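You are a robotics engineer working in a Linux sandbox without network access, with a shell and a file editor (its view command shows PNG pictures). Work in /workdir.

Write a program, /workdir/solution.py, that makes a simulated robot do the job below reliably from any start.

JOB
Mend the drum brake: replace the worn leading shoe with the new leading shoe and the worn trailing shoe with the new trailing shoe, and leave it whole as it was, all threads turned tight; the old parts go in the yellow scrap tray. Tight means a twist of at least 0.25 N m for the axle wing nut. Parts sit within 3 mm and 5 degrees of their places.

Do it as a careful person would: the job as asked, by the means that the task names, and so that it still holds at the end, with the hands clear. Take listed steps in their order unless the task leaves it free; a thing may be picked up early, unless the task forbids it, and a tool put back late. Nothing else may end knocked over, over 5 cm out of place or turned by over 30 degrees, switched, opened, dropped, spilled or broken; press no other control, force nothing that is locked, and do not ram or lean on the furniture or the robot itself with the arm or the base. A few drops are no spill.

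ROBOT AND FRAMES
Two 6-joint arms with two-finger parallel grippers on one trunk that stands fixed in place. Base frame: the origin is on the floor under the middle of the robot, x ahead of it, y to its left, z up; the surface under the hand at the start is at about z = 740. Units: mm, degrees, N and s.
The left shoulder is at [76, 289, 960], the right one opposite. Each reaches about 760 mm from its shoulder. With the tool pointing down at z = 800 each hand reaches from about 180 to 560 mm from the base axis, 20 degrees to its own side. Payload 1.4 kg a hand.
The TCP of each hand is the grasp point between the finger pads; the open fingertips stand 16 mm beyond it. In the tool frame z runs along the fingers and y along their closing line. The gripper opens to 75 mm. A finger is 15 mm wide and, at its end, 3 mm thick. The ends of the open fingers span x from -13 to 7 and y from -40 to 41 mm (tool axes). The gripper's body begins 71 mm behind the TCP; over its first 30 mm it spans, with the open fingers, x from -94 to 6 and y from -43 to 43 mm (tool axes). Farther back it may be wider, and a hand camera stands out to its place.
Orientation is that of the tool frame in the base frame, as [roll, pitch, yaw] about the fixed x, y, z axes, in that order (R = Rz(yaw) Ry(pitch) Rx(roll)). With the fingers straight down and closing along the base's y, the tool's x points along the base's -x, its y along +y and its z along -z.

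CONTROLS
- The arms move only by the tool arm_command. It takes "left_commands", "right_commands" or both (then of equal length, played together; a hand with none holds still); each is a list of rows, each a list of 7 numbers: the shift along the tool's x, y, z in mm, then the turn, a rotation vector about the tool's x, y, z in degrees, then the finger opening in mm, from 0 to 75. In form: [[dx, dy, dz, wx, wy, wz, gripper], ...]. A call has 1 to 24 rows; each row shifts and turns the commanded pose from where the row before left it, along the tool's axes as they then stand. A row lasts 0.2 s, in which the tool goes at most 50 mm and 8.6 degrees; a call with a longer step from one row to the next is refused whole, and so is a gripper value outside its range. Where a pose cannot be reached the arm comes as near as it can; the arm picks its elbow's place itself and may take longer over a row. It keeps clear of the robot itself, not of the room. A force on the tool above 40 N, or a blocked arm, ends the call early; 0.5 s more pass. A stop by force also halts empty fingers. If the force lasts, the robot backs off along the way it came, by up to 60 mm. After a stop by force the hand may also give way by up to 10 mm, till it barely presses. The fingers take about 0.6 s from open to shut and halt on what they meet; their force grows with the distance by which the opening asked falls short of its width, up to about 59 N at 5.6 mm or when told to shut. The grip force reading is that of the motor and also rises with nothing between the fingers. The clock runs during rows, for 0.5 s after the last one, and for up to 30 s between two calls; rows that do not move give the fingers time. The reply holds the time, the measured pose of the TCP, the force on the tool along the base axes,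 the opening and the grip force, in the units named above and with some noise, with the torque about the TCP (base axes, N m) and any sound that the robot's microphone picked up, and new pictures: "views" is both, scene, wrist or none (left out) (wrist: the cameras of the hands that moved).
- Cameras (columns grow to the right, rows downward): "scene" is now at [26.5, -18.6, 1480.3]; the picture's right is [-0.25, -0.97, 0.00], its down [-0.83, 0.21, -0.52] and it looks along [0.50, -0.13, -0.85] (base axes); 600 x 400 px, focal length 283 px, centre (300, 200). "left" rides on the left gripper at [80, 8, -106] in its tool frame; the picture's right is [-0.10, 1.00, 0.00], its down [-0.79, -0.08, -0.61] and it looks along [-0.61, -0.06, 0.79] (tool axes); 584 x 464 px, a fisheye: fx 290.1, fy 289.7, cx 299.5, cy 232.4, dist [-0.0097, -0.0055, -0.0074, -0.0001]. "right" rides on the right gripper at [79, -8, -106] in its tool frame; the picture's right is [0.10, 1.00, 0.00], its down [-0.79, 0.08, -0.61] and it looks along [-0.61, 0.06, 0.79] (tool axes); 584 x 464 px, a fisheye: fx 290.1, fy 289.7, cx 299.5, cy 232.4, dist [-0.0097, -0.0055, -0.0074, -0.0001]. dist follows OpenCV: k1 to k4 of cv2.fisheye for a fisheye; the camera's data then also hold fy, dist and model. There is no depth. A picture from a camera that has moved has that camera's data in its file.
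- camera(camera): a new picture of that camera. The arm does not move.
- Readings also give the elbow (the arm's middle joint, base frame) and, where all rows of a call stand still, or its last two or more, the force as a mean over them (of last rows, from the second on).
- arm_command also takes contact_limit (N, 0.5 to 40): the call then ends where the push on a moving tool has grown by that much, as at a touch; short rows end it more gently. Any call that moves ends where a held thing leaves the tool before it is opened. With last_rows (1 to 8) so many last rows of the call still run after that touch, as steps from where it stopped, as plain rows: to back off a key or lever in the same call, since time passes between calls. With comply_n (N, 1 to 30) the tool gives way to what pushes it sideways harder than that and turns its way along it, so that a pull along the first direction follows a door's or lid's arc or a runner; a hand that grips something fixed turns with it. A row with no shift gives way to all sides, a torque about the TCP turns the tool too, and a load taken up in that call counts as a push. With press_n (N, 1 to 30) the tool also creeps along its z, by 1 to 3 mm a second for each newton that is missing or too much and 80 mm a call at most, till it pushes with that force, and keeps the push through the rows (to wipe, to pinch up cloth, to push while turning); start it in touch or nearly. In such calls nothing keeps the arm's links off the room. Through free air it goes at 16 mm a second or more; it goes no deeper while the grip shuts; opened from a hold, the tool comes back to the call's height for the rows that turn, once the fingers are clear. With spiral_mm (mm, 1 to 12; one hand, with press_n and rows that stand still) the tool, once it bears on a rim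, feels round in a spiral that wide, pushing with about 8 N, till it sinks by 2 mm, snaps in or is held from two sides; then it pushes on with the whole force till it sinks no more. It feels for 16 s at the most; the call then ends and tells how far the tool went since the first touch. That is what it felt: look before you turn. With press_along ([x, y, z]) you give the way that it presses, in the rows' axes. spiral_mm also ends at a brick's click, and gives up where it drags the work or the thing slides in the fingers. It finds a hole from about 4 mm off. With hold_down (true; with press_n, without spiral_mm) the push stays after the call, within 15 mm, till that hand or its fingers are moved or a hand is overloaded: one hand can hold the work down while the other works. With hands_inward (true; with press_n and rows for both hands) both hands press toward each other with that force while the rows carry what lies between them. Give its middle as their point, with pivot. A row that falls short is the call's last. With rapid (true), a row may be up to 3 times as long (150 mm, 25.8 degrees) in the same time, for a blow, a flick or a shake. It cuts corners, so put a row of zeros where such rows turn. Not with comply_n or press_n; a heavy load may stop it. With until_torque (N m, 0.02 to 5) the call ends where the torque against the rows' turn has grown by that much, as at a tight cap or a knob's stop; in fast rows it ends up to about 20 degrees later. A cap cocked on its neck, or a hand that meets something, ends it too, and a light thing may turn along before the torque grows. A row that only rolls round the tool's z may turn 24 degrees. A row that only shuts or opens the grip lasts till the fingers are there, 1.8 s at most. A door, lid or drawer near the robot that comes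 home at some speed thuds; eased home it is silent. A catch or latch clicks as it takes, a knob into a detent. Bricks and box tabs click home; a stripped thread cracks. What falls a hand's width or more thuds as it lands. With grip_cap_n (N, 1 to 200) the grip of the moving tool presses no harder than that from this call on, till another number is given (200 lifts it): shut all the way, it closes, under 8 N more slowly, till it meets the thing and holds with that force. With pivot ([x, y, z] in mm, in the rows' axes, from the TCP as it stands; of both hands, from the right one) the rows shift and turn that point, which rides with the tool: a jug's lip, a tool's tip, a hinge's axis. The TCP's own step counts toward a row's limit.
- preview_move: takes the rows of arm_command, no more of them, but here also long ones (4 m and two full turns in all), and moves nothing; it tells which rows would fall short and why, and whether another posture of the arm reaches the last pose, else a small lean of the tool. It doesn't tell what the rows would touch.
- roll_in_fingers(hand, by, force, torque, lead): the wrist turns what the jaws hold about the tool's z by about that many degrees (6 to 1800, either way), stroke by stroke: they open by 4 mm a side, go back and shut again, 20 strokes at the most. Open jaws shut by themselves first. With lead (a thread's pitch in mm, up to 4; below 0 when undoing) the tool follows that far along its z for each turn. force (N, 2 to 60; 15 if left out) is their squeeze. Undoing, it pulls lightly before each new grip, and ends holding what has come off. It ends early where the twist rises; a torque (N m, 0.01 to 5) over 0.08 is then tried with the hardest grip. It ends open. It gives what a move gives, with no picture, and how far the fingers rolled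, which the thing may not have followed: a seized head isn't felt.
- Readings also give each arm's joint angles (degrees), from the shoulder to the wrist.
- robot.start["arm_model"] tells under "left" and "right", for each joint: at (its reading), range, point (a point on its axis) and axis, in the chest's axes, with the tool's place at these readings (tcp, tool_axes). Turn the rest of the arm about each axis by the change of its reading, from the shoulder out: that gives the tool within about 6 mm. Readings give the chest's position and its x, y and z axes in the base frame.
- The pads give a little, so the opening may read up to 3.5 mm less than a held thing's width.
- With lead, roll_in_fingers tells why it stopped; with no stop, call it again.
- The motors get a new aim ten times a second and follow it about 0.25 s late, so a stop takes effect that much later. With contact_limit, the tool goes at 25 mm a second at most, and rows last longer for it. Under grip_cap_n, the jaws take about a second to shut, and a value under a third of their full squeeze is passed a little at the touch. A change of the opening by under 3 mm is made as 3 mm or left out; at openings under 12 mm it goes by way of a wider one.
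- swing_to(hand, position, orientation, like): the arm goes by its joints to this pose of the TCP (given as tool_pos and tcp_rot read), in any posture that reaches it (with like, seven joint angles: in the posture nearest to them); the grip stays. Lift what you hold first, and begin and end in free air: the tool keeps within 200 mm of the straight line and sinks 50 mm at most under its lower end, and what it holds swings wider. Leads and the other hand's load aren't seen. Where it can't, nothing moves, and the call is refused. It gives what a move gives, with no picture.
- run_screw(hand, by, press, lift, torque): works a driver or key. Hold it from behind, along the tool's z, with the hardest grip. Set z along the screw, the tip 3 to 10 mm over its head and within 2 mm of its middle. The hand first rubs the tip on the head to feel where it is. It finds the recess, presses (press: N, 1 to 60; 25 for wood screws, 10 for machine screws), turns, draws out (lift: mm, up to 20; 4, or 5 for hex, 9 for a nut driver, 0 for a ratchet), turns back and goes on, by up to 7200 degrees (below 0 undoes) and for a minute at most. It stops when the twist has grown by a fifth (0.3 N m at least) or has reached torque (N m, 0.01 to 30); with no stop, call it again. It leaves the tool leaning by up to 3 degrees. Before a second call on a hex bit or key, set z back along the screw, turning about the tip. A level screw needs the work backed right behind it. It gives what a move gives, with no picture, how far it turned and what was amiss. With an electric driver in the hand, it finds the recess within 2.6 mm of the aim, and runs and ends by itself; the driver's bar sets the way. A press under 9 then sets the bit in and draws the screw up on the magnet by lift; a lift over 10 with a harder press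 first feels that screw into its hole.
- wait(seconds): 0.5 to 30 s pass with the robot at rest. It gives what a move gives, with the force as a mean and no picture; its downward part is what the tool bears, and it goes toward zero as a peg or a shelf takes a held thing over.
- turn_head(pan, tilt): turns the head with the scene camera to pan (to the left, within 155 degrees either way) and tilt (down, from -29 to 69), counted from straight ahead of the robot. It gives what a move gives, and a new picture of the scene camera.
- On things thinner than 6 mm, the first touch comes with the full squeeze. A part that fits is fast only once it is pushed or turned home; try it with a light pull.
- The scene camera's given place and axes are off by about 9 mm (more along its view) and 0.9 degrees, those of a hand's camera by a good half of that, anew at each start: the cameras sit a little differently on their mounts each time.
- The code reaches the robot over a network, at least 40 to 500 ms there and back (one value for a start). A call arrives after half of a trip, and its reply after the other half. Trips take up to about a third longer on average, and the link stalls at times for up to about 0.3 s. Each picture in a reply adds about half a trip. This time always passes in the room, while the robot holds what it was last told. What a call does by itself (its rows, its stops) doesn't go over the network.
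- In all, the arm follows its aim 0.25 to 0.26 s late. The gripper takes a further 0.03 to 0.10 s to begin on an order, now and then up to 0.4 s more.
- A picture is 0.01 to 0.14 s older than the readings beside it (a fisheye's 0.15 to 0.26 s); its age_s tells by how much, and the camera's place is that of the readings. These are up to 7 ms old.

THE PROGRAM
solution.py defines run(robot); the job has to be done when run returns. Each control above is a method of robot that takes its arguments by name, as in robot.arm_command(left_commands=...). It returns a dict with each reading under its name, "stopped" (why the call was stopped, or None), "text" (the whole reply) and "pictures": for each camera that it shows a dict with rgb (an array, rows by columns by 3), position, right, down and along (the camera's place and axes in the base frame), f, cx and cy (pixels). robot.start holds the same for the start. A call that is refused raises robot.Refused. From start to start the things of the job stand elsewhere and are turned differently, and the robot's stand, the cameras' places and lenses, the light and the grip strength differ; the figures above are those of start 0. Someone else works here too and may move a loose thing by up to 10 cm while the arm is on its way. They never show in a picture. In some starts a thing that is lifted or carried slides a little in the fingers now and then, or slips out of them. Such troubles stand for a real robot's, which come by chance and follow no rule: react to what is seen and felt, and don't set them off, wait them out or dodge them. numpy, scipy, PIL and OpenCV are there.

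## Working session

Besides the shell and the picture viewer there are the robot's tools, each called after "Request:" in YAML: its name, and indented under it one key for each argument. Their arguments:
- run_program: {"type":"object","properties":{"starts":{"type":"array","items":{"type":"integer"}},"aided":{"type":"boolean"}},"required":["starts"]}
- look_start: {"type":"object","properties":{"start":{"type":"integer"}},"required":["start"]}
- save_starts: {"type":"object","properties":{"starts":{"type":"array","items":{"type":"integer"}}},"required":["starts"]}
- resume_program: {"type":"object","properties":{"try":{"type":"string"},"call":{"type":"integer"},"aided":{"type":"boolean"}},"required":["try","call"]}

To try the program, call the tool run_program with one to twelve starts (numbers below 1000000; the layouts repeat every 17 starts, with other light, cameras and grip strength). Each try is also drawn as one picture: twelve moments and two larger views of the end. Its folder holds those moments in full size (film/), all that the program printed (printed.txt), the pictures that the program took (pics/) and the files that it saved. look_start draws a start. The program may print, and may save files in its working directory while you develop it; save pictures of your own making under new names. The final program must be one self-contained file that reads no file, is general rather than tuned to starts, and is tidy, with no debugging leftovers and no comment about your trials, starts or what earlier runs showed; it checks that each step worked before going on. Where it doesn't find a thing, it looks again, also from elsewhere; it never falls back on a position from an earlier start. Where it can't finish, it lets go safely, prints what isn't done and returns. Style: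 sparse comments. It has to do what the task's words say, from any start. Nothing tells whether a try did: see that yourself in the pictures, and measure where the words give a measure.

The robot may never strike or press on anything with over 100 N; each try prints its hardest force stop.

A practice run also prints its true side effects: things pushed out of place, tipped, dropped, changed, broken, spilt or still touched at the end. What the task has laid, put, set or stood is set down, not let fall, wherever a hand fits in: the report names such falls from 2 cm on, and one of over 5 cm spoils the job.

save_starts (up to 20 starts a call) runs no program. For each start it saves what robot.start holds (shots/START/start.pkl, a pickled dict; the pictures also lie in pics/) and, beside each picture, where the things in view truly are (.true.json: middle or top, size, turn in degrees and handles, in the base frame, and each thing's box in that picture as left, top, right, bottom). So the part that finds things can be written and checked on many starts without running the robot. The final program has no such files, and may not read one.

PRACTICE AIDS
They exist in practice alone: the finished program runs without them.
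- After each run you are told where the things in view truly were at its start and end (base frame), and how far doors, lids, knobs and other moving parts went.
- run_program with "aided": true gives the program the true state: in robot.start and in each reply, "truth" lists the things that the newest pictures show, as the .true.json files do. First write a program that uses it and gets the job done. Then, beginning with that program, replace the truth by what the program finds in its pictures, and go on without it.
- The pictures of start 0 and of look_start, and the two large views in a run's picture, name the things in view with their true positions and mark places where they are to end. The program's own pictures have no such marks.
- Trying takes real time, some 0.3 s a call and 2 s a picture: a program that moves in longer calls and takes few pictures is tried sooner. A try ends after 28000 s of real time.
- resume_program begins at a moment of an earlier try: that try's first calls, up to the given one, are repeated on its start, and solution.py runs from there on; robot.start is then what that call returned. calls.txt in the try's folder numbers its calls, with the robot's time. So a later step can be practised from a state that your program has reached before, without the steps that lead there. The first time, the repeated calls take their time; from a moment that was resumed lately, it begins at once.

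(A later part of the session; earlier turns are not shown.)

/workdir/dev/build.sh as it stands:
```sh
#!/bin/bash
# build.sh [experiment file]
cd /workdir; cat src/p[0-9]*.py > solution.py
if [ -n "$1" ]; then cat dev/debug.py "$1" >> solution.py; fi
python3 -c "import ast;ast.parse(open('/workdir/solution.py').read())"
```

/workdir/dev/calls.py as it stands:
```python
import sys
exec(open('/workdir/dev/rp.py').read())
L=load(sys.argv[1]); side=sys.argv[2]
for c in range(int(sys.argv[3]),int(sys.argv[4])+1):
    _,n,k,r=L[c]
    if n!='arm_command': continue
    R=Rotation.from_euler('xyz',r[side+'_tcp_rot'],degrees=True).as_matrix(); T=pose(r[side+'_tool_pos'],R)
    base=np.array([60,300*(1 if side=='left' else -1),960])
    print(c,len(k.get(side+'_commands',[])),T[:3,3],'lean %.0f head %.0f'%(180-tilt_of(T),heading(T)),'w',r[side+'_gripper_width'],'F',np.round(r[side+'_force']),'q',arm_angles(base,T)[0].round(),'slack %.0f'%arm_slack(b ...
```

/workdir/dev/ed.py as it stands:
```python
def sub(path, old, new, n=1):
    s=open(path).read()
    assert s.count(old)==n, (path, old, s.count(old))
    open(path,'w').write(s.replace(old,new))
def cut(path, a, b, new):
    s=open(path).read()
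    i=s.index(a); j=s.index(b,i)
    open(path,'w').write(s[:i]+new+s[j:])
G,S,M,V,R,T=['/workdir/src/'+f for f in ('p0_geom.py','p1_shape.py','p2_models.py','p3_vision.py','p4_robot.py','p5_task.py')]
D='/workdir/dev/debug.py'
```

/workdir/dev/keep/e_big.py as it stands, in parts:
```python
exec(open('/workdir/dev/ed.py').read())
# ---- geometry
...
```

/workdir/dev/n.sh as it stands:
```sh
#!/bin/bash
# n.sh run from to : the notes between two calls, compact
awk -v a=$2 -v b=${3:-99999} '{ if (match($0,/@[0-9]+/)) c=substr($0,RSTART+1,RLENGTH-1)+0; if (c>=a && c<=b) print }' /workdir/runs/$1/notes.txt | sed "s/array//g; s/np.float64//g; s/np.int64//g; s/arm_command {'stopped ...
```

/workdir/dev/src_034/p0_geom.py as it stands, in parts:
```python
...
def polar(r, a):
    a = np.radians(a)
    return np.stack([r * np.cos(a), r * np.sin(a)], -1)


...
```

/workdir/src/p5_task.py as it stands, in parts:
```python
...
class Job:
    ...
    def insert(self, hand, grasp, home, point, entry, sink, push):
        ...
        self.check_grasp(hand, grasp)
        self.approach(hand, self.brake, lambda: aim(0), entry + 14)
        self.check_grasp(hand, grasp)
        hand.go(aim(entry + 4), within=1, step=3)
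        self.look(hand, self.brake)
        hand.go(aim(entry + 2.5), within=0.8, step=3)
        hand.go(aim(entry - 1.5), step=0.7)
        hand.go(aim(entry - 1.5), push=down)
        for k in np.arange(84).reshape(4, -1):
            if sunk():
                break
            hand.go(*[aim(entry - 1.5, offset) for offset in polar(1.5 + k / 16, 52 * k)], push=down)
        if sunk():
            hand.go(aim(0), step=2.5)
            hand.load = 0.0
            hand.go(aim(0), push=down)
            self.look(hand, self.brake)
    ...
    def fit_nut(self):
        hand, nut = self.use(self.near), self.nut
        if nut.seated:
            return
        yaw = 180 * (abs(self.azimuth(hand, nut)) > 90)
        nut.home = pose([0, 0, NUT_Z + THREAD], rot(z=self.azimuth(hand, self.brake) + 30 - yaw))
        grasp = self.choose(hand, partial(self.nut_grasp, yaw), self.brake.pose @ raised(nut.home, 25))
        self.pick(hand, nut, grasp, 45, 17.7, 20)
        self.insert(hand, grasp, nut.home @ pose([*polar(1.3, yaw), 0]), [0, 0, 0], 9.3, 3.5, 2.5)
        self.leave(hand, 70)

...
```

```bash
cd /workdir && dev/n.sh 034_start403 457 595 | cut -c1-150; echo; dev/n.sh 034_start409 549 632 | cut -c1-150
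```

```text
 112 l see nut sup 0.82 d [0.8 -1.1 -0.6 0.1 -0. 0.3] at [441.2 159.6 -0.4] [0.5 2.8 159.9] @459
 113 l see nut sup 0.66 d [-0.1 1.1 -0.1 -0.2 -0. -0.1] at [441.3 159.5 -0.5] [0.4 2.7 159.9] @463
 114 l held nut sup 0.68 d [0.6 -0.7 0.3 -3.4 0.9 0.3] at [440.4 161.1 18.2] [-1.7 -1.7 160.2] @469
 slide [-1.7 -0.1 -0.4 3.5 0.9 -1. ] @469
 115 l held nut sup 0.59 d [0.8 -0.2 0.3 0.1 0.2 0.2] at [509.6 36.6 152.6] [-1.4 0.8 179.6] @472
 116 l see brake sup 0.94 d [1.1 1. 0.1 -0.1 -0. -0. ] at [508.5 35.6 0.1] [-0.1 -0. 8.8] @472
 117 l held nut sup 0.66 d [1.1 0.2 0.7 0.3 -1.6 -0.4] at [510.4 34.9 132. ] [1.7 1.2 179.2] @475
 118 l see brake sup 0.96 d [0.4 0.7 0.1 0. 0. 0. ] at [508.5 35.6 0.1] [-0.1 -0. 8.8] @475
 slide [-2.2 -0. -0. 2.9 0.1 -1.1] @475
 119 l held nut sup 0.72 d [-0.9 0.5 -0.5 0.9 -0.3 -1. ] at [511.1 35.1 117.6] [0.8 1.6 178.6] @480
 120 l see brake sup 0.94 d [-0.7 -1.1 0.2 -0. 0. -0. ] at [508.5 35.6 0.1] [-0.1 -0. 8.8] @480
 height [-0.6 -0.6 10.2] 0.36 @485
 height [-1.1 -1.1 10.6] 0.71 @486
 height [-1.2 -1.1 10.1] 1.04 @487
 height [-1.9 -1.8 10.2] 1.0 @488
 height [-2.5 -1.8 10. ] 0.69 @489
 height [-2.5 -1.8 10. ] 0.69 @489
 MISHAP the nut does not go in @489
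 121 l held nut sup 0.71 d [-0.6 0.3 -0.1 1.3 0. 0.5] at [513. 37.1 116. ] [0.5 1.2 180. ] @491
 place 0 [443. 160. 752.1] 20 -20 @491
 122 l held nut sup 0.77 d [0.3 -0.3 0. -0.3 0.6 0.9] at [442.1 159.5 22.8] [-1. -0.3 160.5] @495
 123 l see nut sup 0.71 d [-1.3 0.5 -0.7 0.1 -0.5 -0.3] at [443.7 159.4 -0.1] [0.7 0. 159.7] @501
 124 l see nut sup 0.82 d [0. -0.3 -0.4 0.5 0. 0. ] at [443.7 159.2 -0.1] [0.7 0.8 159.7] @504
 125 l see nut sup 0.73 d [-0.4 -0.3 -0.3 -0.2 0.2 -0. ] at [443.9 159.2 -0.2] [0.4 0.6 159.7] @507
 126 l held nut sup 0.68 d [3. 0.3 2.3 -0.8 0.4 0.4] at [441.4 158.9 17.5] [-1.1 0.4 160.2] @516
 slide [-1.6 -0. 1. 0.4 1.2 0.5] @516
 127 l held nut sup 0.70 d [0.6 -0.1 -0.1 1. -0.4 -0. ] at [508.5 35.7 148.2] [1. 1.7 179.1] @519
 128 l see brake sup 0.95 d [-1. -0.2 1.1 -0.1 -0.1 -0.1] at [508.3 35.7 0.1] [-0.1 0. 8.8] @519
 129 l held nut sup 0.68 d [-0.2 -0.1 0.2 -1.8 -0.5 -0.7] at [509.6 35.9 128.4] [0.8 -2.7 178.5] @523
 130 l see brake sup 0.95 d [0.2 -0.6 0.4 -0. -0. -0.1] at [508.3 35.7 0.1] [-0.1 0. 8.8] @523
 slide [-1.9 0.1 1.2 0.9 0.3 -0.5] @523
 131 l held nut sup 0.75 d [0.1 0.1 0.3 0.3 0.4 -0.3] at [509.8 35.9 119.2] [-1. 0. 179.2] @527
 132 l see brake sup 0.92 d [0.9 1.3 0.2 0. 0. 0.1] at [508.3 35.7 0.1] [-0.1 0. 8.8] @527
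 height [0.4 0.5 10.2] 0.07 @531
 height [0.1 0.4 10.1] 0.35 @532
 height [-0.3 -0. 10.3] 0.52 @533
 height [-1.1 -0.5 10.1] 0.69 @534
 height [-0.5 -1.2 10.2] 0.83 @535
 height [-0.5 -1.2 10.2] 0.83 @535
 MISHAP the nut does not go in @535
 133 l held nut sup 0.61 d [2.7 -0.6 1.9 -0.7 -1.2 0.6] at [510.5 37.1 116.1] [-0.1 0.6 179.8] @537
 place 0 [443. 160. 752.1] 19 -20 @537
 134 l held nut sup 0.71 d [0.2 -0.1 0.2 0.2 -0.8 0.9] at [443.3 159.5 22.8] [0.7 0.1 161. ] @541
 135 l see nut sup 0.78 d [-2.2 -0.2 -1.5 0.5 -0.3 -0.4] at [444.4 159.6 -0.2] [0.5 0.5 159.6] @547
 136 l see nut sup 0.74 d [-0.7 -0.7 -0.4 0.2 0.2 0. ] at [444.5 159.4 -0.3] [0.5 1. 159.6] @550
 137 l see nut sup 0.75 d [0.4 0.9 0.6 -0.2 0.1 -0. ] at [444.4 159.4 -0.2] [0.5 1.1 159.6] @554
 138 l held nut sup 0.76 d [0.8 -0.1 0.5 -0.5 1.2 0.6] at [443.4 160.1 18.2] [-1.2 0.6 160.2] @560
 slide [-2.2 -0. -0.1 0.7 0.9 0.3] @560
 139 l held nut sup 0.67 d [0.7 0.1 0.2 1.6 0.2 0. ] at [509.6 33.9 150.8] [-0.3 3.4 179.5] @563
 140 l see brake sup 0.94 d [-1.2 -0.3 0.3 -0.2 0.3 0. ] at [508. 35.9 0.2] [-0.1 0. 8.8] @563
 141 l held nut sup 0.69 d [0.9 0. 0.7 0.6 -1.6 0.4] at [509.6 35.7 131. ] [1.6 -1.3 -179.8] @568
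 142 l see brake sup 0.94 d [-0.5 -0.2 0.1 0. -0. -0. ] at [508. 35.9 0.2] [-0.1 0. 8.8] @568
 slide [-2.9 -0.3 0.4 -1.2 2. 1.5] @568
 143 l held nut sup 0.68 d [-0.8 0.2 -0.4 -1.7 -0.6 -1.7] at [510.2 36.4 119.4] [1. -2.6 177.7] @574
 144 l see brake sup 0.96 d [0. 0.1 0. -0. 0. 0. ] at [508. 35.9 0.2] [-0.1 0. 8.8] @574
 height [-1.1 -0.1 9.9] 0.56 @582
 height [2.1 -0.2 0.7] 1.15 @583
 height [2.1 -0.2 0.7] 1.15 @583
 145 l held nut sup 0.65 d [-0.4 1.4 -0.2 4.1 0.3 -0.4] at [507.8 35. 106.3] [0.1 6.9 178.8] @587
 146 l see brake sup 0.95 d [0.3 0.7 -0.6 0.1 -0. 0. ] at [508. 35.9 0.2] [-0.1 0. 8.8] @587
 height [1.7 1.7 0.7] 4.38 @587
 147 l see brake sup 0.95 d [0.6 -0.2 0.6 -0.1 -0.1 0. ] at [508. 35.9 0.2] [-0.1 0. 8.8] @592
 148 l meas nut sup 0.74 d [0.1 0.3 0.4 0.5 0.6 0.6] @592
 seat [-0.1 -0.3 106.4 -0.8 0.9 171.3] @592
STEP 11 tighten the nut @592 t 1213
 149 l see brake sup 0.94 d [-0.2 -0.8 0.2 -0.1 0.1 0.1] at [508.1 35.8 0.2] [-0.1 0. 8.8] @595

 139 l see nut sup 0.85 d [0.5 -1. -1.3 0.3 -0.2 0.3] at [344.1 211.3 -0.3] [-0.7 0.6 161.7] @551
 140 l see nut sup 0.88 d [-0.8 0.8 -0.3 -0.2 0.1 -0.1] at [344.3 211.2 -0.4] [-0.9 0.6 161.7] @554
 141 l held nut sup 0.70 d [-0.2 0.5 -0.3 0.1 0.2 -0.1] at [344.5 209.5 18.4] [-1.2 0.8 161.6] @561
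 slide [0.8 0.1 -0.3 -0.1 0.2 -0.2] @561
 142 l held nut sup 0.60 d [7.4 -0.2 0.8 -0.4 -7.7 -1.1] at [522.5 15.7 151. ] [-2.6 -1.1 177.9] @564
 143 l see brake sup 0.93 d [-1. 0.2 0.7 -0.1 0.1 -0.1] at [522.7 15.8 0.1] [0.1 0. 5.4] @564
 144 l held nut sup 0.60 d [-0.4 -0.3 -1. -1.5 -13.1 -0.6] at [523.3 14.8 127.6] [-1.8 -1.8 179.9] @567
 145 l see brake sup 0.91 d [1. 0.7 -0.1 0. -0. 0.1] at [522.7 15.8 0.1] [0.1 0. 5.4] @567
 slide [-2.2 0.2 -2.5 2.6 2.4 -0.1] @567
 146 l held nut sup 0.71 d [-3.7 1.5 -2.6 3.9 -3.7 -0.6] at [524.3 14.7 118.7] [4.7 4. 178.2] @573
 147 l see brake sup 0.92 d [0.3 -0.4 0.3 -0. 0. -0.1] at [522.7 15.8 0.1] [0.1 0. 5.4] @573
 height [-0.3 0.2 9.8] 0.11 @578
 height [-0.9 -0.1 9.7] 0.4 @579
 height [-1.5 -1. 10.1] 0.74 @580
 height [-1.9 -0.9 9.7] 1.12 @581
 height [-2.6 -0.1 9.8] 0.93 @582
 height [-2.6 -0.1 9.8] 0.93 @582
 MISHAP the nut does not go in @582
 148 l held nut sup 0.75 d [-0.6 -0.5 0.4 -0.3 -2.6 -1.1] at [527.5 16.3 116.3] [4.8 -1.9 177.2] @584
 place 0 [343. 210. 752.1] 27 -17 @584
 149 l held nut sup 0.67 d [-0.1 0.3 -0.8 -0.6 1.5 0.4] at [343.3 210.2 21.8] [-2.3 -0.5 162.9] @588
 150 l see nut sup 0.78 d [2.9 -1.5 -0.8 0.2 -0.2 -0.2] at [341.6 211.5 -0.1] [0.2 0.2 162.2] @594
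 151 l see nut sup 0.84 d [0.1 0.2 -0.3 0.3 -0.1 0. ] at [341.7 211.4 -0.1] [0.3 0.6 162.2] @597
 152 l see nut sup 0.77 d [-0.3 0.2 -0.4 0.1 0.1 -0.1] at [341.8 211.3 -0.1] [0.2 0.8 162.2] @600
 153 l held nut sup 0.67 d [-0.3 0.2 -0.4 0.3 0.7 0.2] at [341.6 211.1 19.2] [-0.5 1.5 162.3] @607
 slide [-0.1 0.2 -0.7 -0.3 0.7 0.4] @607
 154 l held nut sup 0.77 d [-0.3 0.7 -0.2 1. -0. -0.9] at [522.2 16.1 142.8] [0.5 1.2 177.3] @610
 155 l see brake sup 0.93 d [0.3 -0.9 1.7 -0. -0.2 -0. ] at [522.8 15.6 0. ] [0.1 0. 5.3] @610
 156 l held nut sup 0.56 d [-5.2 0.4 -2.3 0.5 1.8 0.6] at [524.5 16.7 127.6] [-1.5 0.8 179.4] @613
 157 l see brake sup 0.91 d [0. -0.2 -0.4 0. 0. 0. ] at [522.8 15.6 0. ] [0.1 0. 5.3] @613
 slide [0.3 0.9 -0.6 -1.7 1.6 1.1] @613
 158 l held nut sup 0.56 d [-1.3 -1.2 -1.4 -2.8 -0.7 0.4] at [524.6 16.8 119.2] [1.3 -1.1 179.7] @617
 159 l see brake sup 0.90 d [-0. 0.1 0.3 0. 0.1 -0. ] at [522.8 15.6 0. ] [0.1 0. 5.4] @617
 height [0.4 -0.3 -0.4] 0.48 @622
 height [0.4 -0.3 -0.4] 0.48 @622
 160 l held nut sup 0.66 d [-0.6 0.2 -0.1 1.6 1.6 -0.4] at [524.5 15.4 105.3] [-1.8 2.2 178.1] @626
 161 l see brake sup 0.89 d [-0.1 0.8 -0.6 0.1 0. -0. ] at [522.8 15.7 0. ] [0.1 0. 5.4] @626
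 height [-0.4 0.6 -0.1] 1.97 @626
 162 l see brake sup 0.91 d [0.7 0.2 0.4 -0.1 -0. 0.1] at [522.7 15.7 0. ] [0.1 0. 5.4] @631
 163 l meas nut sup 0.73 d [-0.8 0.1 -0.1 0.4 0.3 -1.6] @631
 seat [0.8 -0.2 105.9 -0.4 0.7 171.5] @631
STEP 11 tighten the nut @631 t 1204
```

```bash
cd /workdir && for d in runs/034_*; do echo "$d: $(awk '/STEP 10/{p=1} /STEP 11/{p=0} p&&/height/' $d/notes.txt | sed 's/height//; s/  */ /g; s/ @.*//' | tr '\n' ';')"; done; for d in runs/034_*; do echo "$d: $(awk '/STEP 5/{p=1} /STEP 10/{p=0} p&&/height/{printf "h"} p&&/STEP/{printf " %s:", $2}' $d/notes.txt)"; done
```

```text
runs/034_start400:  [ 0.3 -0.7 0.3] 0.36; [ 0.3 -0.7 0.3] 0.36; [ 1.3 0.3 -0.8] 1.82;
runs/034_start401:  [-1.3 -0.6 -0.2] 0.44; [-1.3 -0.6 -0.2] 0.44; [-0.4 -0. -0.2] 1.15;
runs/034_start402:  [-0.3 -0.9 3.5] 0.17; [-0.3 -0.9 3.5] 0.17; [ 0.4 -1. 0.1] 0.37;
runs/034_start403:  [-0.6 -0.6 10.2] 0.36; [-1.1 -1.1 10.6] 0.71; [-1.2 -1.1 10.1] 1.04; [-1.9 -1.8 10.2] 1.0; [-2.5 -1.8 10. ] 0.69; [-2.5 -1.8 10. ] 0.69; [ 0.4 0.5 10.2] 0.07; [ 0.1 0.4 10.1] 0.35; [-0.3 -0. 10.3] 0.52; [-1.1 -0.5 10.1] 0.69; [-0.5 -1.2 10.2] 0.83; [-0.5 -1.2 10.2] 0.83; [-1.1 -0.1 9.9] 0.56; [ 2.1 -0.2 0.7] 1.15; [ 2.1 -0.2 0.7] 1.15; [1.7 1.7 0.7] 4.38;
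runs/034_start404:  [ 0.2 -0.9 0.1] 0.59; [ 0.2 -0.9 0.1] 0.59; [0.4 0.2 0. ] 1.08;
runs/034_start405:  [ 2.4 -0.1 3.4] 0.67; [ 2.4 -0.1 3.4] 0.67; [1.6 0.4 0.9] 2.05;
runs/034_start406:  [-2.1 1.5 4.5] 0.59; [-2.1 1.5 4.5] 0.59; [-1. 1.4 1.4] 2.18;
runs/034_start407:  [-1.4 -0.2 1.8] 0.71; [-1.4 -0.2 1.8] 0.71; [-1.1 -0.9 0.5] 1.5;
runs/034_start408:  [ 0.7 -0.2 9.8] 0.43; [-0.2 -1.1 9.9] 0.33; [-2.1 -0. 0.3] 0.98; [-2.1 -0. 0.3] 0.98; [-1.3 0.5 0. ] 2.6;
runs/034_start409:  [-0.3 0.2 9.8] 0.11; [-0.9 -0.1 9.7] 0.4; [-1.5 -1. 10.1] 0.74; [-1.9 -0.9 9.7] 1.12; [-2.6 -0.1 9.8] 0.93; [-2.6 -0.1 9.8] 0.93; [ 0.4 -0.3 -0.4] 0.48; [ 0.4 -0.3 -0.4] 0.48; [-0.4 0.6 -0.1] 1.97;
runs/034_start410:  [ 2.2 -1.2 2.2] 0.61; [ 2.2 -1.2 2.2] 0.61; [ 1.6 -0.5 2.3] 0.72;
runs/034_start411:  [-0.9 0.5 3. ] 0.41; [-0.9 0.5 3. ] 0.41; [ 0.2 -0.9 -0.6] 2.06;
runs/034_start400:  5:hhh 6: 7:hhh 8:hhhh 9:hhh
runs/034_start401:  5:hhh 6: 7:hhh 8:hhh 9:hhh
runs/034_start402:  5:hhh 6: 7:hhh 8:hhh 9:hhh
runs/034_start403:  5:hhh 6: 7:hhh 8:hhh 9:hhh
runs/034_start404:  5:hhh 6: 7:hhhh 8:hhhh 9:hhh
runs/034_start405:  5:hhh 6: 7:hhh 8:hhh 9:hhh
runs/034_start406:  5:hhh 6: 7:hhh 8:hhh 9:hhh
runs/034_start407:  5:hhh 6: 7:hhh 8:hhh 9:hhh
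runs/034_start408:  5:hhh 6: 7:hhh 8:hhhh 9:hhh
runs/034_start409:  5:hhh 6: 7:hhh 8:hhh 9:hhh
runs/034_start410:  5:hhh 6: 7:hhh 8:hhh 9:hhh
runs/034_start411:  5:hhh 6: 7:hhh 8:hhh 9:hhhh
```

```bash
cd /workdir && dev/n.sh 034_start402 308 360 | cut -c1-150; python3 dev/calls.py 034_start402 right 322 334; dev/n.sh 034_start401 236 250 | cut -c1-150;  grep -h "slide" runs/034*/notes.txt | awk '{print}' | sed 's/  */ /g' | head -0; for d in runs/034_*; do echo "$d: $(awk '/STEP 4|STEP 6/{p=1} /STEP 5|STEP 7/{p=0} p&&/slide/' $d/notes.txt | sed 's/slide//; s/  */ /g; s/ @.*//' | tr '\n' ';')"; done
```

```text
 64 r see brake sup 0.84 d [1.4 -3.3 4.4 0.1 -0.3 0. ] at [517.3 92.2 -0.2] [-0. -0.1 6.5] @312
 65 r see brake sup 0.81 d [1. -1.3 0.5 0.1 -0.1 -0.2] at [517.4 92.2 -0.2] [-0. -0.1 6.5] @320
 fits [(0.71, 0.66, [515, 91, 768.], 1), (0.2, 0.17, [489, 63, 777.], 1)] @333
 66 r see brake sup 0.72 d [-0.4 0. -0.8 0.4 -0.4 0.1] at [514.5 90.7 -0.1] [0.1 -0.1 6.8] @333
 MISHAP the grip on the worn trailing shoe is wrong @333
 67 r see brake sup 0.71 d [0.7 1.3 1.1 0. 0.2 -0. ] at [515.1 91.1 -0.1] [0.1 -0.1 6.9] @339
 68 r meas worn trailing shoe sup 0.86 d [0.2 1.6 -1.5 -0.1 -0.4 -2.8] @339
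 seat [0.2 1.6 43.5 -0.1 -0.4 -2.8] @339
 69 r see brake sup 0.81 d [-0.6 -0.7 -0.4 0. 0.1 -0. ] at [515.2 91.1 -0.1] [0.1 -0.1 6.7] @342
 70 r meas new leading shoe sup 0.93 d [0.6 0.2 -0.7 0.2 0.3 -0.3] @342
 seat [0.6 0.2 44.3 0.2 0.3 -0.3] @342
 71 r see brake sup 0.82 d [2. -0.8 0.7 -0.1 -0.2 -0. ] at [515.5 91.1 -0.1] [0.1 -0. 6.5] @345
 72 r see brake sup 0.72 d [-0.1 0.1 0.6 -0.3 -0.1 -0.2] at [515.5 91.2 -0.1] [0.1 -0. 6.5] @348
 73 r held worn trailing shoe sup 0.68 d [1.2 0.6 1.3 -1.1 1.5 3.5] at [516.3 91.9 69.7] [-1.1 1.2 7. ] @360
 slide [-5.8 -0.3 -1.3 1.5 -2.7 3.5] @360
322 4 [488.8 139.5 823.8] lean 37 head 29 w 21.0 F [ 4.  5. -1.] q [ 48.  65.  32.  48.  11. -16.] slack 20  
323 5 [485.8 135.9 814.3] lean 36 head 29 w 21.0 F [-0. -0.  0.] q [ 48.  65.  34.  47.  11. -16.] slack 22  
324 5 [487.4 138.6 820.8] lean 37 head 29 w 21.0 F [4. 6. 0.] q [ 48.  65.  33.  47.  11. -16.] slack 21  
325 4 [486.3 139.2 822.3] lean 37 head 29 w 21.0 F [ 5.  5. -0.] q [ 48.  64.  33.  48.  11. -16.] slack 21  
326 4 [488.2 137.3 820.8] lean 36 head 29 w 21.0 F [-0. -1. -0.] q [ 47.  65.  32.  48.  10. -16.] slack 21  
327 4 [488.2 137.1 819.2] lean 36 head 29 w 21.0 F [ 1. -1. -0.] q [ 47.  65.  33.  48.  10. -16.] slack 21  
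328 9 [489.5 138.3 811.6] lean 37 head 29 w 21.0 F [1. 1. 1.] q [ 47.  65.  34.  45.  10. -15.] slack 22  
329 1 [491.4 138.5 813.8] lean 37 head 29 w 13.7 F [1. 0. 1.] q [ 47.  65.  34.  45.  11. -15.] slack 23  
330 1 [490.4 137.4 813.6] lean 37 head 29 w 20.8 F [-1. -2.  0.] q [ 47.  65.  34.  46.  11. -15.] slack 22  
331 10 [466.6  50.7 936.5] lean 26 head 39 w 74.5 F [ 0. -0.  0.] q [41. 50. 30. 74.  1. -2.] slack 17  
 43 r see brake sup 0.81 d [-0.6 0.5 0.4 0.2 -0. -0. ] at [507.7 55.4 -0.1] [-0. -0.1 2.9] @239
 44 r held worn leading shoe sup 0.84 d [-0.9 -0.4 -0.5 0. 0.9 -1.6] at [507.4 55.2 72.3] [-0.1 0.5 1.6] @247
 slide [-5.9 -0.1 -4.3 -0.2 -1.5 -1.8] @247
 MISHAP the worn leading shoe has slid in the fingers @247
 45 r held worn leading shoe sup 0.85 d [0. -0. -0. -0.1 0. -0. ] at [507.6 55.4 72.4] [-0.2 0.6 1.4] @249
 place 0 [491. -303.5 752.9] 21 35 @249
runs/034_start400:  [-1.7 0.2 -2.3 -0.2 -0.1 -1.1]; [-1.1 -0.1 -2.2 0.5 0.4 0.6];
runs/034_start401:  [-5.9 -0.1 -4.3 -0.2 -1.5 -1.8]; [-3.7 -0.2 -4.7 -2. -1.1 0.5];
runs/034_start402:  [-1.9 0.1 -3.2 1.5 -0.8 0.5]; [-5.8 -0.3 -1.3 1.5 -2.7 3.5];
runs/034_start403:  [-1.9 0.1 -2.3 -0.2 0. -1.2]; [-1.7 -0.4 -2.9 0.4 -0. 1.3];
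runs/034_start404:  [-0.8 0.1 -2.5 0.1 -0.2 -0.2]; [ 0.6 -0.4 -4. -1. 0. -1.5];
runs/034_start405:  [-1.2 0.1 -2.3 0. -0.1 -0.4]; [-2.1 -0.3 -2.3 0.4 -1.1 2. ];
runs/034_start406:  [-2.1 0.2 -2.3 0.3 0.2 -1.2]; [-0. -0.3 -3.4 0. 0.3 -0. ];
runs/034_start407:  [-2.4 0.3 -1.7 -0. -0.2 -1.2]; [-4.8 -0.1 -5.6 -1.1 -1.4 -0.6];
runs/034_start408:  [-2.1 -0.2 -2.9 -0.6 0.1 -2.7]; [ 0.4 -0.3 -3.7 -0.9 0.2 -1. ];
runs/034_start409:  [-2.6 0.1 -2.6 -0.5 -0.2 -2.8]; [-0.1 -0.3 -3.2 -0.4 0.3 -0.2];
runs/034_start410:  [-3.1 -0.1 -1.2 -0.5 -0.2 -1.1]; [-2.9 -0.3 -1.4 -0.6 -0.7 0.6];
runs/034_start411:  [-0. 0.2 -2.7 0.8 0.2 0.4]; [-2.5 -0.4 -2.6 0.5 -0.2 2.3];
```

```bash
cd /workdir && cat > /tmp/e.py <<'EOF'
exec(open('/workdir/dev/ed.py').read())
sub(T,"np.arange(84).reshape(4, -1)","np.arange(105).reshape(5, -1)")
sub(T,"polar(1.3, yaw)","polar(0.8, yaw)")
EOF
python3 /tmp/e.py; dev/build.sh dev/t4.py; df -h /workdir | tail -1; du -sh runs
```

```text
/dev/vda        252G  4.3G   77G   6% /
2.8G	runs
```

Request:
run_program:
  starts: [311,313,315,316,317,318,319,320,321,322]
  aided: true

```text
start 311: the program ran to its end; ended at 987 s after 372 calls; force stops 0; side effects: br worn0 was dropped, not set down; picture: runs/035_start311/film.png
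truly, at the start (base frame, mm): brake back plate middle [492.0, 64.0, 798.0], turned -85.0 degrees; new leading shoe middle [479.0, 266.0, 758.0], turned -90.0 degrees; new trailing shoe middle [479.0, 349.0, 758.0], turned 90.0 degrees; brake drum middle [492.0, 64.0, 807.0], turned -85.0 degrees; axle wing nut middle [492.0, 64.0, 849.0], turned -85.0 degrees; tray top [536.0, -204.0, 744.0], turned -78.0 degrees; yellow scrap tray middle [536.0, -204.0, 757.0], turned -78.0 degrees; brake parts board middle [549.0, 362.0, 749.0], turned -90.0 degrees
truly, at the end (base frame, mm): brake back plate middle [492.0, 64.0, 798.0], turned -85.0 degrees; new leading shoe middle [489.0, 95.0, 803.0], turned -86.0 degrees; new trailing shoe middle [479.0, 349.0, 758.0], turned 90.0 degrees; red horseshoe spring middle [345.0, 184.0, 742.0], turned -112.0 degrees; brake drum middle [319.0, 56.0, 770.0], turned -100.0 degrees; axle wing nut middle [348.0, 271.0, 749.0], turned -94.0 degrees; worn leading shoe middle [542.0, -248.0, 753.0], turned -78.0 degrees; worn trailing shoe middle [489.0, 90.0, 785.0], turned 95.0 degrees; tray top [536.0, -204.0, 744.0], turned -78.0 degrees; brake parts board middle [549.0, 362.0, 749.0], turned -90.0 degrees; yellow scrap tray middle [536.0, -204.0, 757.0], turned -78.0 degrees
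PLAN {'worn leading shoe-out': 23, 'new leading shoe-in': 18, 'nut-out': 17, 'drum-out': 11}
FAILED 5 fit the new leading shoe Trouble('the new leading shoe was not found') @370

start 313: the program ran to its end; ended at 816 s after 365 calls; force stops 0; side effects: none; picture: runs/035_start313/film.png
truly, at the start (base frame, mm): brake back plate middle [512.0, -91.0, 798.0], turned -103.0 degrees; new leading shoe middle [482.0, 114.0, 758.0], turned -89.0 degrees; new trailing shoe middle [480.0, 196.0, 758.0], turned 91.0 degrees; brake drum middle [512.0, -91.0, 807.0], turned -103.0 degrees; axle wing nut middle [512.0, -91.0, 849.0], turned -103.0 degrees; tray top [487.0, -315.0, 744.0], turned -91.0 degrees; yellow scrap tray middle [487.0, -315.0, 757.0], turned -91.0 degrees; brake parts board middle [550.0, 211.0, 749.0], turned -89.0 degrees
truly, at the end (base frame, mm): brake back plate middle [512.0, -91.0, 798.0], turned -103.0 degrees; new leading shoe middle [482.0, 114.0, 758.0], turned -89.0 degrees; new trailing shoe middle [480.0, 196.0, 758.0], turned 91.0 degrees; red horseshoe spring middle [515.0, -93.0, 785.0], turned -102.0 degrees; brake drum middle [340.0, -51.0, 770.0], turned -87.0 degrees; axle wing nut middle [355.0, -271.0, 752.0], turned 4.0 degrees; worn leading shoe middle [506.0, -118.0, 785.0], turned -101.0 degrees; worn trailing shoe middle [517.0, -66.0, 785.0], turned 77.0 degrees; tray top [485.0, -317.0, 744.0], turned -90.0 degrees; yellow scrap tray middle [485.0, -317.0, 757.0], turned -90.0 degrees; brake parts board middle [550.0, 211.0, 749.0], turned -89.0 degrees
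PLAN {'spring-in': 20, 'nut-out': 11, 'spring-out': 10, 'new leading shoe-in': 25}
FAILED 3 take out the spring Trouble('the spring cannot be picked up') @363

start 315: the program ran to its end; ended at 1132 s after 457 calls; force stops 0; side effects: br worn1 was dropped, not set down; picture: runs/035_start315/film.png
truly, at the start (base frame, mm): brake back plate middle [514.0, 13.0, 798.0], turned -88.0 degrees; new leading shoe middle [475.0, 196.0, 758.0], turned -90.0 degrees; new trailing shoe middle [475.0, 278.0, 758.0], turned 90.0 degrees; brake drum middle [514.0, 13.0, 807.0], turned -88.0 degrees; axle wing nut middle [514.0, 13.0, 849.0], turned -88.0 degrees; tray top [542.0, -283.0, 744.0], turned -66.0 degrees; brake parts board middle [545.0, 292.0, 749.0], turned -90.0 degrees; yellow scrap tray middle [542.0, -283.0, 757.0], turned -66.0 degrees
truly, at the end (base frame, mm): brake back plate middle [514.0, 13.0, 798.0], turned -88.0 degrees; new leading shoe middle [519.0, -21.0, 785.0], turned -76.0 degrees; new trailing shoe middle [513.0, 41.0, 785.0], turned 89.0 degrees; red horseshoe spring middle [519.0, 4.0, 785.0], turned -81.0 degrees; brake drum middle [341.0, 13.0, 770.0], turned -101.0 degrees; axle wing nut middle [332.0, 231.0, 752.0], turned 2.0 degrees; worn leading shoe middle [556.0, -322.0, 753.0], turned -66.0 degrees; worn trailing shoe middle [541.0, -250.0, 753.0], turned 135.0 degrees; tray top [542.0, -283.0, 744.0], turned -66.0 degrees; yellow scrap tray middle [542.0, -283.0, 757.0], turned -66.0 degrees; brake parts board middle [545.0, 292.0, 749.0], turned -90.0 degrees
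PLAN {'nut-out': 28, 'nut-in': 15, 'worn trailing shoe-out': 21, 'spring-in': 28}
FAILED 8 refit the spring Trouble('the spring cannot be picked up') @455

start 316: the program ran to its end; ended at 998 s after 508 calls; force stops 0; side effects: none; picture: runs/035_start316/film.png
truly, at the start (base frame, mm): brake back plate middle [502.0, 67.0, 798.0], turned -86.0 degrees; new leading shoe middle [475.0, 246.0, 758.0], turned -90.0 degrees; new trailing shoe middle [475.0, 328.0, 758.0], turned 90.0 degrees; brake drum middle [502.0, 67.0, 807.0], turned -86.0 degrees; axle wing nut middle [502.0, 67.0, 849.0], turned -86.0 degrees; tray top [491.0, -244.0, 744.0], turned -81.0 degrees; yellow scrap tray middle [491.0, -244.0, 757.0], turned -81.0 degrees; brake parts board middle [545.0, 342.0, 749.0], turned -90.0 degrees
truly, at the end (base frame, mm): brake back plate middle [502.0, 67.0, 798.0], turned -86.0 degrees; new leading shoe middle [503.0, 41.0, 785.0], turned -87.0 degrees; new trailing shoe middle [499.0, 93.0, 785.0], turned 94.0 degrees; red horseshoe spring middle [367.0, 173.0, 742.0], turned 19.0 degrees; brake drum middle [321.0, 54.0, 770.0], turned -102.0 degrees; axle wing nut middle [342.0, 276.0, 752.0], turned -6.0 degrees; worn leading shoe middle [499.0, -283.0, 753.0], turned -81.0 degrees; worn trailing shoe middle [484.0, -205.0, 753.0], turned 99.0 degrees; tray top [491.0, -244.0, 744.0], turned -81.0 degrees; yellow scrap tray middle [491.0, -244.0, 757.0], turned -81.0 degrees; brake parts board middle [545.0, 342.0, 749.0], turned -90.0 degrees
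PLAN {'drum-in': 13, 'spring-in': 15, 'nut-in': 18, 'drum-out': 14}
FAILED 8 refit the spring Trouble(Blocked('the spring cannot be laid down')) @506

start 317: the program ran to its end; ended at 869 s after 328 calls; force stops 0; side effects: none; picture: runs/035_start317/film.png
truly, at the start (base frame, mm): brake back plate middle [520.0, 93.0, 798.0], turned -84.0 degrees; new leading shoe middle [475.0, 296.0, 758.0], turned -90.0 degrees; new trailing shoe middle [475.0, 378.0, 758.0], turned 90.0 degrees; brake drum middle [520.0, 93.0, 807.0], turned -84.0 degrees; axle wing nut middle [520.0, 93.0, 849.0], turned -84.0 degrees; tray top [525.0, -167.0, 744.0], turned -52.0 degrees; brake parts board middle [545.0, 392.0, 749.0], turned -90.0 degrees; yellow scrap tray middle [525.0, -167.0, 757.0], turned -52.0 degrees
truly, at the end (base frame, mm): brake back plate middle [520.0, 93.0, 798.0], turned -84.0 degrees; new leading shoe middle [506.0, 125.0, 803.0], turned -83.0 degrees; new trailing shoe middle [475.0, 378.0, 758.0], turned 90.0 degrees; red horseshoe spring middle [351.0, 199.0, 742.0], turned -109.0 degrees; brake drum middle [350.0, 59.0, 770.0], turned -100.0 degrees; axle wing nut middle [288.0, -56.0, 752.0], turned -59.0 degrees; worn leading shoe middle [548.0, -203.0, 753.0], turned -52.0 degrees; worn trailing shoe middle [517.0, 120.0, 785.0], turned 96.0 degrees; tray top [525.0, -167.0, 744.0], turned -52.0 degrees; brake parts board middle [545.0, 392.0, 749.0], turned -90.0 degrees; yellow scrap tray middle [525.0, -167.0, 757.0], turned -52.0 degrees
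PLAN {'new leading shoe-in': 18, 'worn leading shoe-out': 25, 'new trailing shoe-in': 23, 'nut-in': 18}
FAILED 5 fit the new leading shoe Trouble('the new leading shoe was not found') @326

start 318: the program ran to its end; ended at 1056 s after 551 calls; force stops 0; side effects: none; picture: runs/035_start318/film.png
truly, at the start (base frame, mm): brake back plate middle [508.0, 35.0, 798.0], turned -81.0 degrees; new leading shoe middle [480.0, 259.0, 758.0], turned -91.0 degrees; new trailing shoe middle [481.0, 342.0, 758.0], turned 89.0 degrees; brake drum middle [508.0, 35.0, 807.0], turned -81.0 degrees; axle wing nut middle [508.0, 35.0, 849.0], turned -81.0 degrees; tray top [468.0, -204.0, 744.0], turned -115.0 degrees; yellow scrap tray middle [468.0, -204.0, 757.0], turned -115.0 degrees; brake parts board middle [551.0, 355.0, 749.0], turned -91.0 degrees
truly, at the end (base frame, mm): brake back plate middle [508.0, 35.0, 798.0], turned -81.0 degrees; brake drum middle [508.0, 35.0, 807.0], turned -80.0 degrees; axle wing nut middle [508.0, 35.0, 858.0], turned 0.0 degrees; worn leading shoe middle [450.0, -242.0, 753.0], turned -114.0 degrees; worn trailing shoe middle [481.0, -169.0, 753.0], turned 65.0 degrees; tray top [468.0, -204.0, 744.0], turned -115.0 degrees; yellow scrap tray middle [468.0, -204.0, 757.0], turned -115.0 degrees; drum brake leaflet middle [827.0, 94.0, 873.0], turned -92.0 degrees; brake parts board middle [551.0, 355.0, 749.0], turned -91.0 degrees
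PLAN {'new trailing shoe-in': 13, 'nut-out': 28, 'spring-in': 22, 'spring-out': 27}

start 319: the program ran to its end; ended at 1335 s after 750 calls; force stops 0; side effects: none; picture: runs/035_start319/film.png
truly, at the start (base frame, mm): brake back plate middle [512.0, 18.0, 798.0], turned -95.0 degrees; new leading shoe middle [475.0, 196.0, 758.0], turned -90.0 degrees; new trailing shoe middle [475.0, 278.0, 758.0], turned 90.0 degrees; brake drum middle [512.0, 18.0, 807.0], turned -95.0 degrees; axle wing nut middle [512.0, 18.0, 849.0], turned -95.0 degrees; tray top [467.0, -282.0, 744.0], turned -59.0 degrees; brake parts board middle [545.0, 292.0, 749.0], turned -90.0 degrees; yellow scrap tray middle [467.0, -282.0, 757.0], turned -59.0 degrees
truly, at the end (base frame, mm): brake back plate middle [512.0, 18.0, 798.0], turned -95.0 degrees; brake drum middle [512.0, 18.0, 807.0], turned -95.0 degrees; axle wing nut middle [512.0, 18.0, 858.0], turned -3.0 degrees; worn leading shoe middle [487.0, -317.0, 753.0], turned -59.0 degrees; worn trailing shoe middle [445.0, -250.0, 753.0], turned 121.0 degrees; tray top [467.0, -282.0, 744.0], turned -59.0 degrees; yellow scrap tray middle [467.0, -282.0, 757.0], turned -59.0 degrees; brake parts board middle [545.0, 292.0, 749.0], turned -90.0 degrees; drum brake leaflet middle [815.0, 39.0, 873.0], turned -92.0 degrees
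PLAN {'drum-out': 13, 'drum-in': 12, 'spring-in': 24, 'nut-in': 27}

start 320: the program ran to its end; ended at 1235 s after 608 calls; force stops 0; side effects: none; picture: runs/035_start320/film.png
truly, at the start (base frame, mm): brake back plate middle [485.0, 27.0, 798.0], turned -90.0 degrees; new leading shoe middle [475.0, 196.0, 758.0], turned -90.0 degrees; new trailing shoe middle [475.0, 278.0, 758.0], turned 90.0 degrees; brake drum middle [485.0, 27.0, 807.0], turned -90.0 degrees; axle wing nut middle [485.0, 27.0, 849.0], turned -90.0 degrees; tray top [444.0, -267.0, 744.0], turned -120.0 degrees; yellow scrap tray middle [444.0, -267.0, 757.0], turned -120.0 degrees; brake parts board middle [545.0, 292.0, 749.0], turned -90.0 degrees
truly, at the end (base frame, mm): brake back plate middle [485.0, 27.0, 798.0], turned -90.0 degrees; brake drum middle [485.0, 27.0, 807.0], turned -90.0 degrees; axle wing nut middle [361.0, 213.0, 748.0], turned -18.0 degrees; worn leading shoe middle [423.0, -299.0, 753.0], turned -119.0 degrees; worn trailing shoe middle [464.0, -227.0, 753.0], turned 64.0 degrees; tray top [444.0, -267.0, 744.0], turned -120.0 degrees; yellow scrap tray middle [444.0, -267.0, 757.0], turned -120.0 degrees; brake parts board middle [545.0, 292.0, 749.0], turned -90.0 degrees
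PLAN {'new leading shoe-in': 14, 'nut-out': 17, 'new trailing shoe-in': 18, 'worn trailing shoe-out': 25}
FAILED 10 put on the nut Trouble('the nut cannot be picked up') @606

start 321: the program ran to its end; ended at 1996 s after 875 calls; force stops 0; side effects: br worn0 was dropped, not set down; picture: runs/035_start321/film.png
truly, at the start (base frame, mm): brake back plate middle [495.0, -56.0, 798.0], turned -86.0 degrees; new leading shoe middle [475.0, 146.0, 758.0], turned -90.0 degrees; new trailing shoe middle [475.0, 228.0, 758.0], turned 90.0 degrees; brake drum middle [495.0, -56.0, 807.0], turned -86.0 degrees; axle wing nut middle [495.0, -56.0, 849.0], turned -86.0 degrees; tray top [481.0, -296.0, 744.0], turned -78.0 degrees; yellow scrap tray middle [481.0, -296.0, 757.0], turned -78.0 degrees; brake parts board middle [545.0, 242.0, 749.0], turned -90.0 degrees
truly, at the end (base frame, mm): brake back plate middle [495.0, -56.0, 798.0], turned -86.0 degrees; new leading shoe middle [497.0, -82.0, 785.0], turned -86.0 degrees; new trailing shoe middle [493.0, -29.0, 785.0], turned 93.0 degrees; red horseshoe spring middle [499.0, -55.0, 785.0], turned -86.0 degrees; brake drum middle [495.0, -56.0, 807.0], turned -83.0 degrees; axle wing nut middle [495.0, -56.0, 858.0], turned -121.0 degrees; worn leading shoe middle [480.0, -321.0, 753.0], turned -69.0 degrees; worn trailing shoe middle [473.0, -258.0, 753.0], turned 103.0 degrees; tray top [481.0, -296.0, 744.0], turned -78.0 degrees; yellow scrap tray middle [481.0, -296.0, 757.0], turned -78.0 degrees; brake parts board middle [545.0, 242.0, 749.0], turned -90.0 degrees; drum brake leaflet middle [830.0, -9.0, 873.0], turned -91.0 degrees
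PLAN {'new leading shoe-in': 13, 'nut-out': 11, 'worn leading shoe-out': 25, 'spring-in': 13}

start 322: the program ran to its end; ended at 1446 s after 671 calls; force stops 0; side effects: none; picture: runs/035_start322/film.png
truly, at the start (base frame, mm): brake back plate middle [524.0, 70.0, 798.0], turned -86.0 degrees; new leading shoe middle [474.0, 246.0, 758.0], turned -90.0 degrees; new trailing shoe middle [474.0, 328.0, 758.0], turned 90.0 degrees; brake drum middle [524.0, 70.0, 807.0], turned -86.0 degrees; axle wing nut middle [524.0, 70.0, 849.0], turned -86.0 degrees; tray top [487.0, -157.0, 744.0], turned -101.0 degrees; yellow scrap tray middle [487.0, -157.0, 757.0], turned -101.0 degrees; brake parts board middle [545.0, 342.0, 749.0], turned -90.0 degrees
truly, at the end (base frame, mm): brake back plate middle [524.0, 70.0, 798.0], turned -86.0 degrees; brake drum middle [524.0, 70.0, 807.0], turned -86.0 degrees; axle wing nut middle [524.0, 70.0, 858.0], turned 0.0 degrees; worn leading shoe middle [474.0, -198.0, 753.0], turned -101.0 degrees; worn trailing shoe middle [492.0, -119.0, 753.0], turned 79.0 degrees; tray top [487.0, -157.0, 744.0], turned -101.0 degrees; yellow scrap tray middle [487.0, -157.0, 757.0], turned -101.0 degrees; drum brake leaflet middle [819.0, 93.0, 873.0], turned -90.0 degrees; brake parts board middle [545.0, 342.0, 749.0], turned -90.0 degrees
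PLAN {'nut-out': 19, 'nut-in': 14, 'worn leading shoe-out': 13, 'new trailing shoe-in': 25}
```

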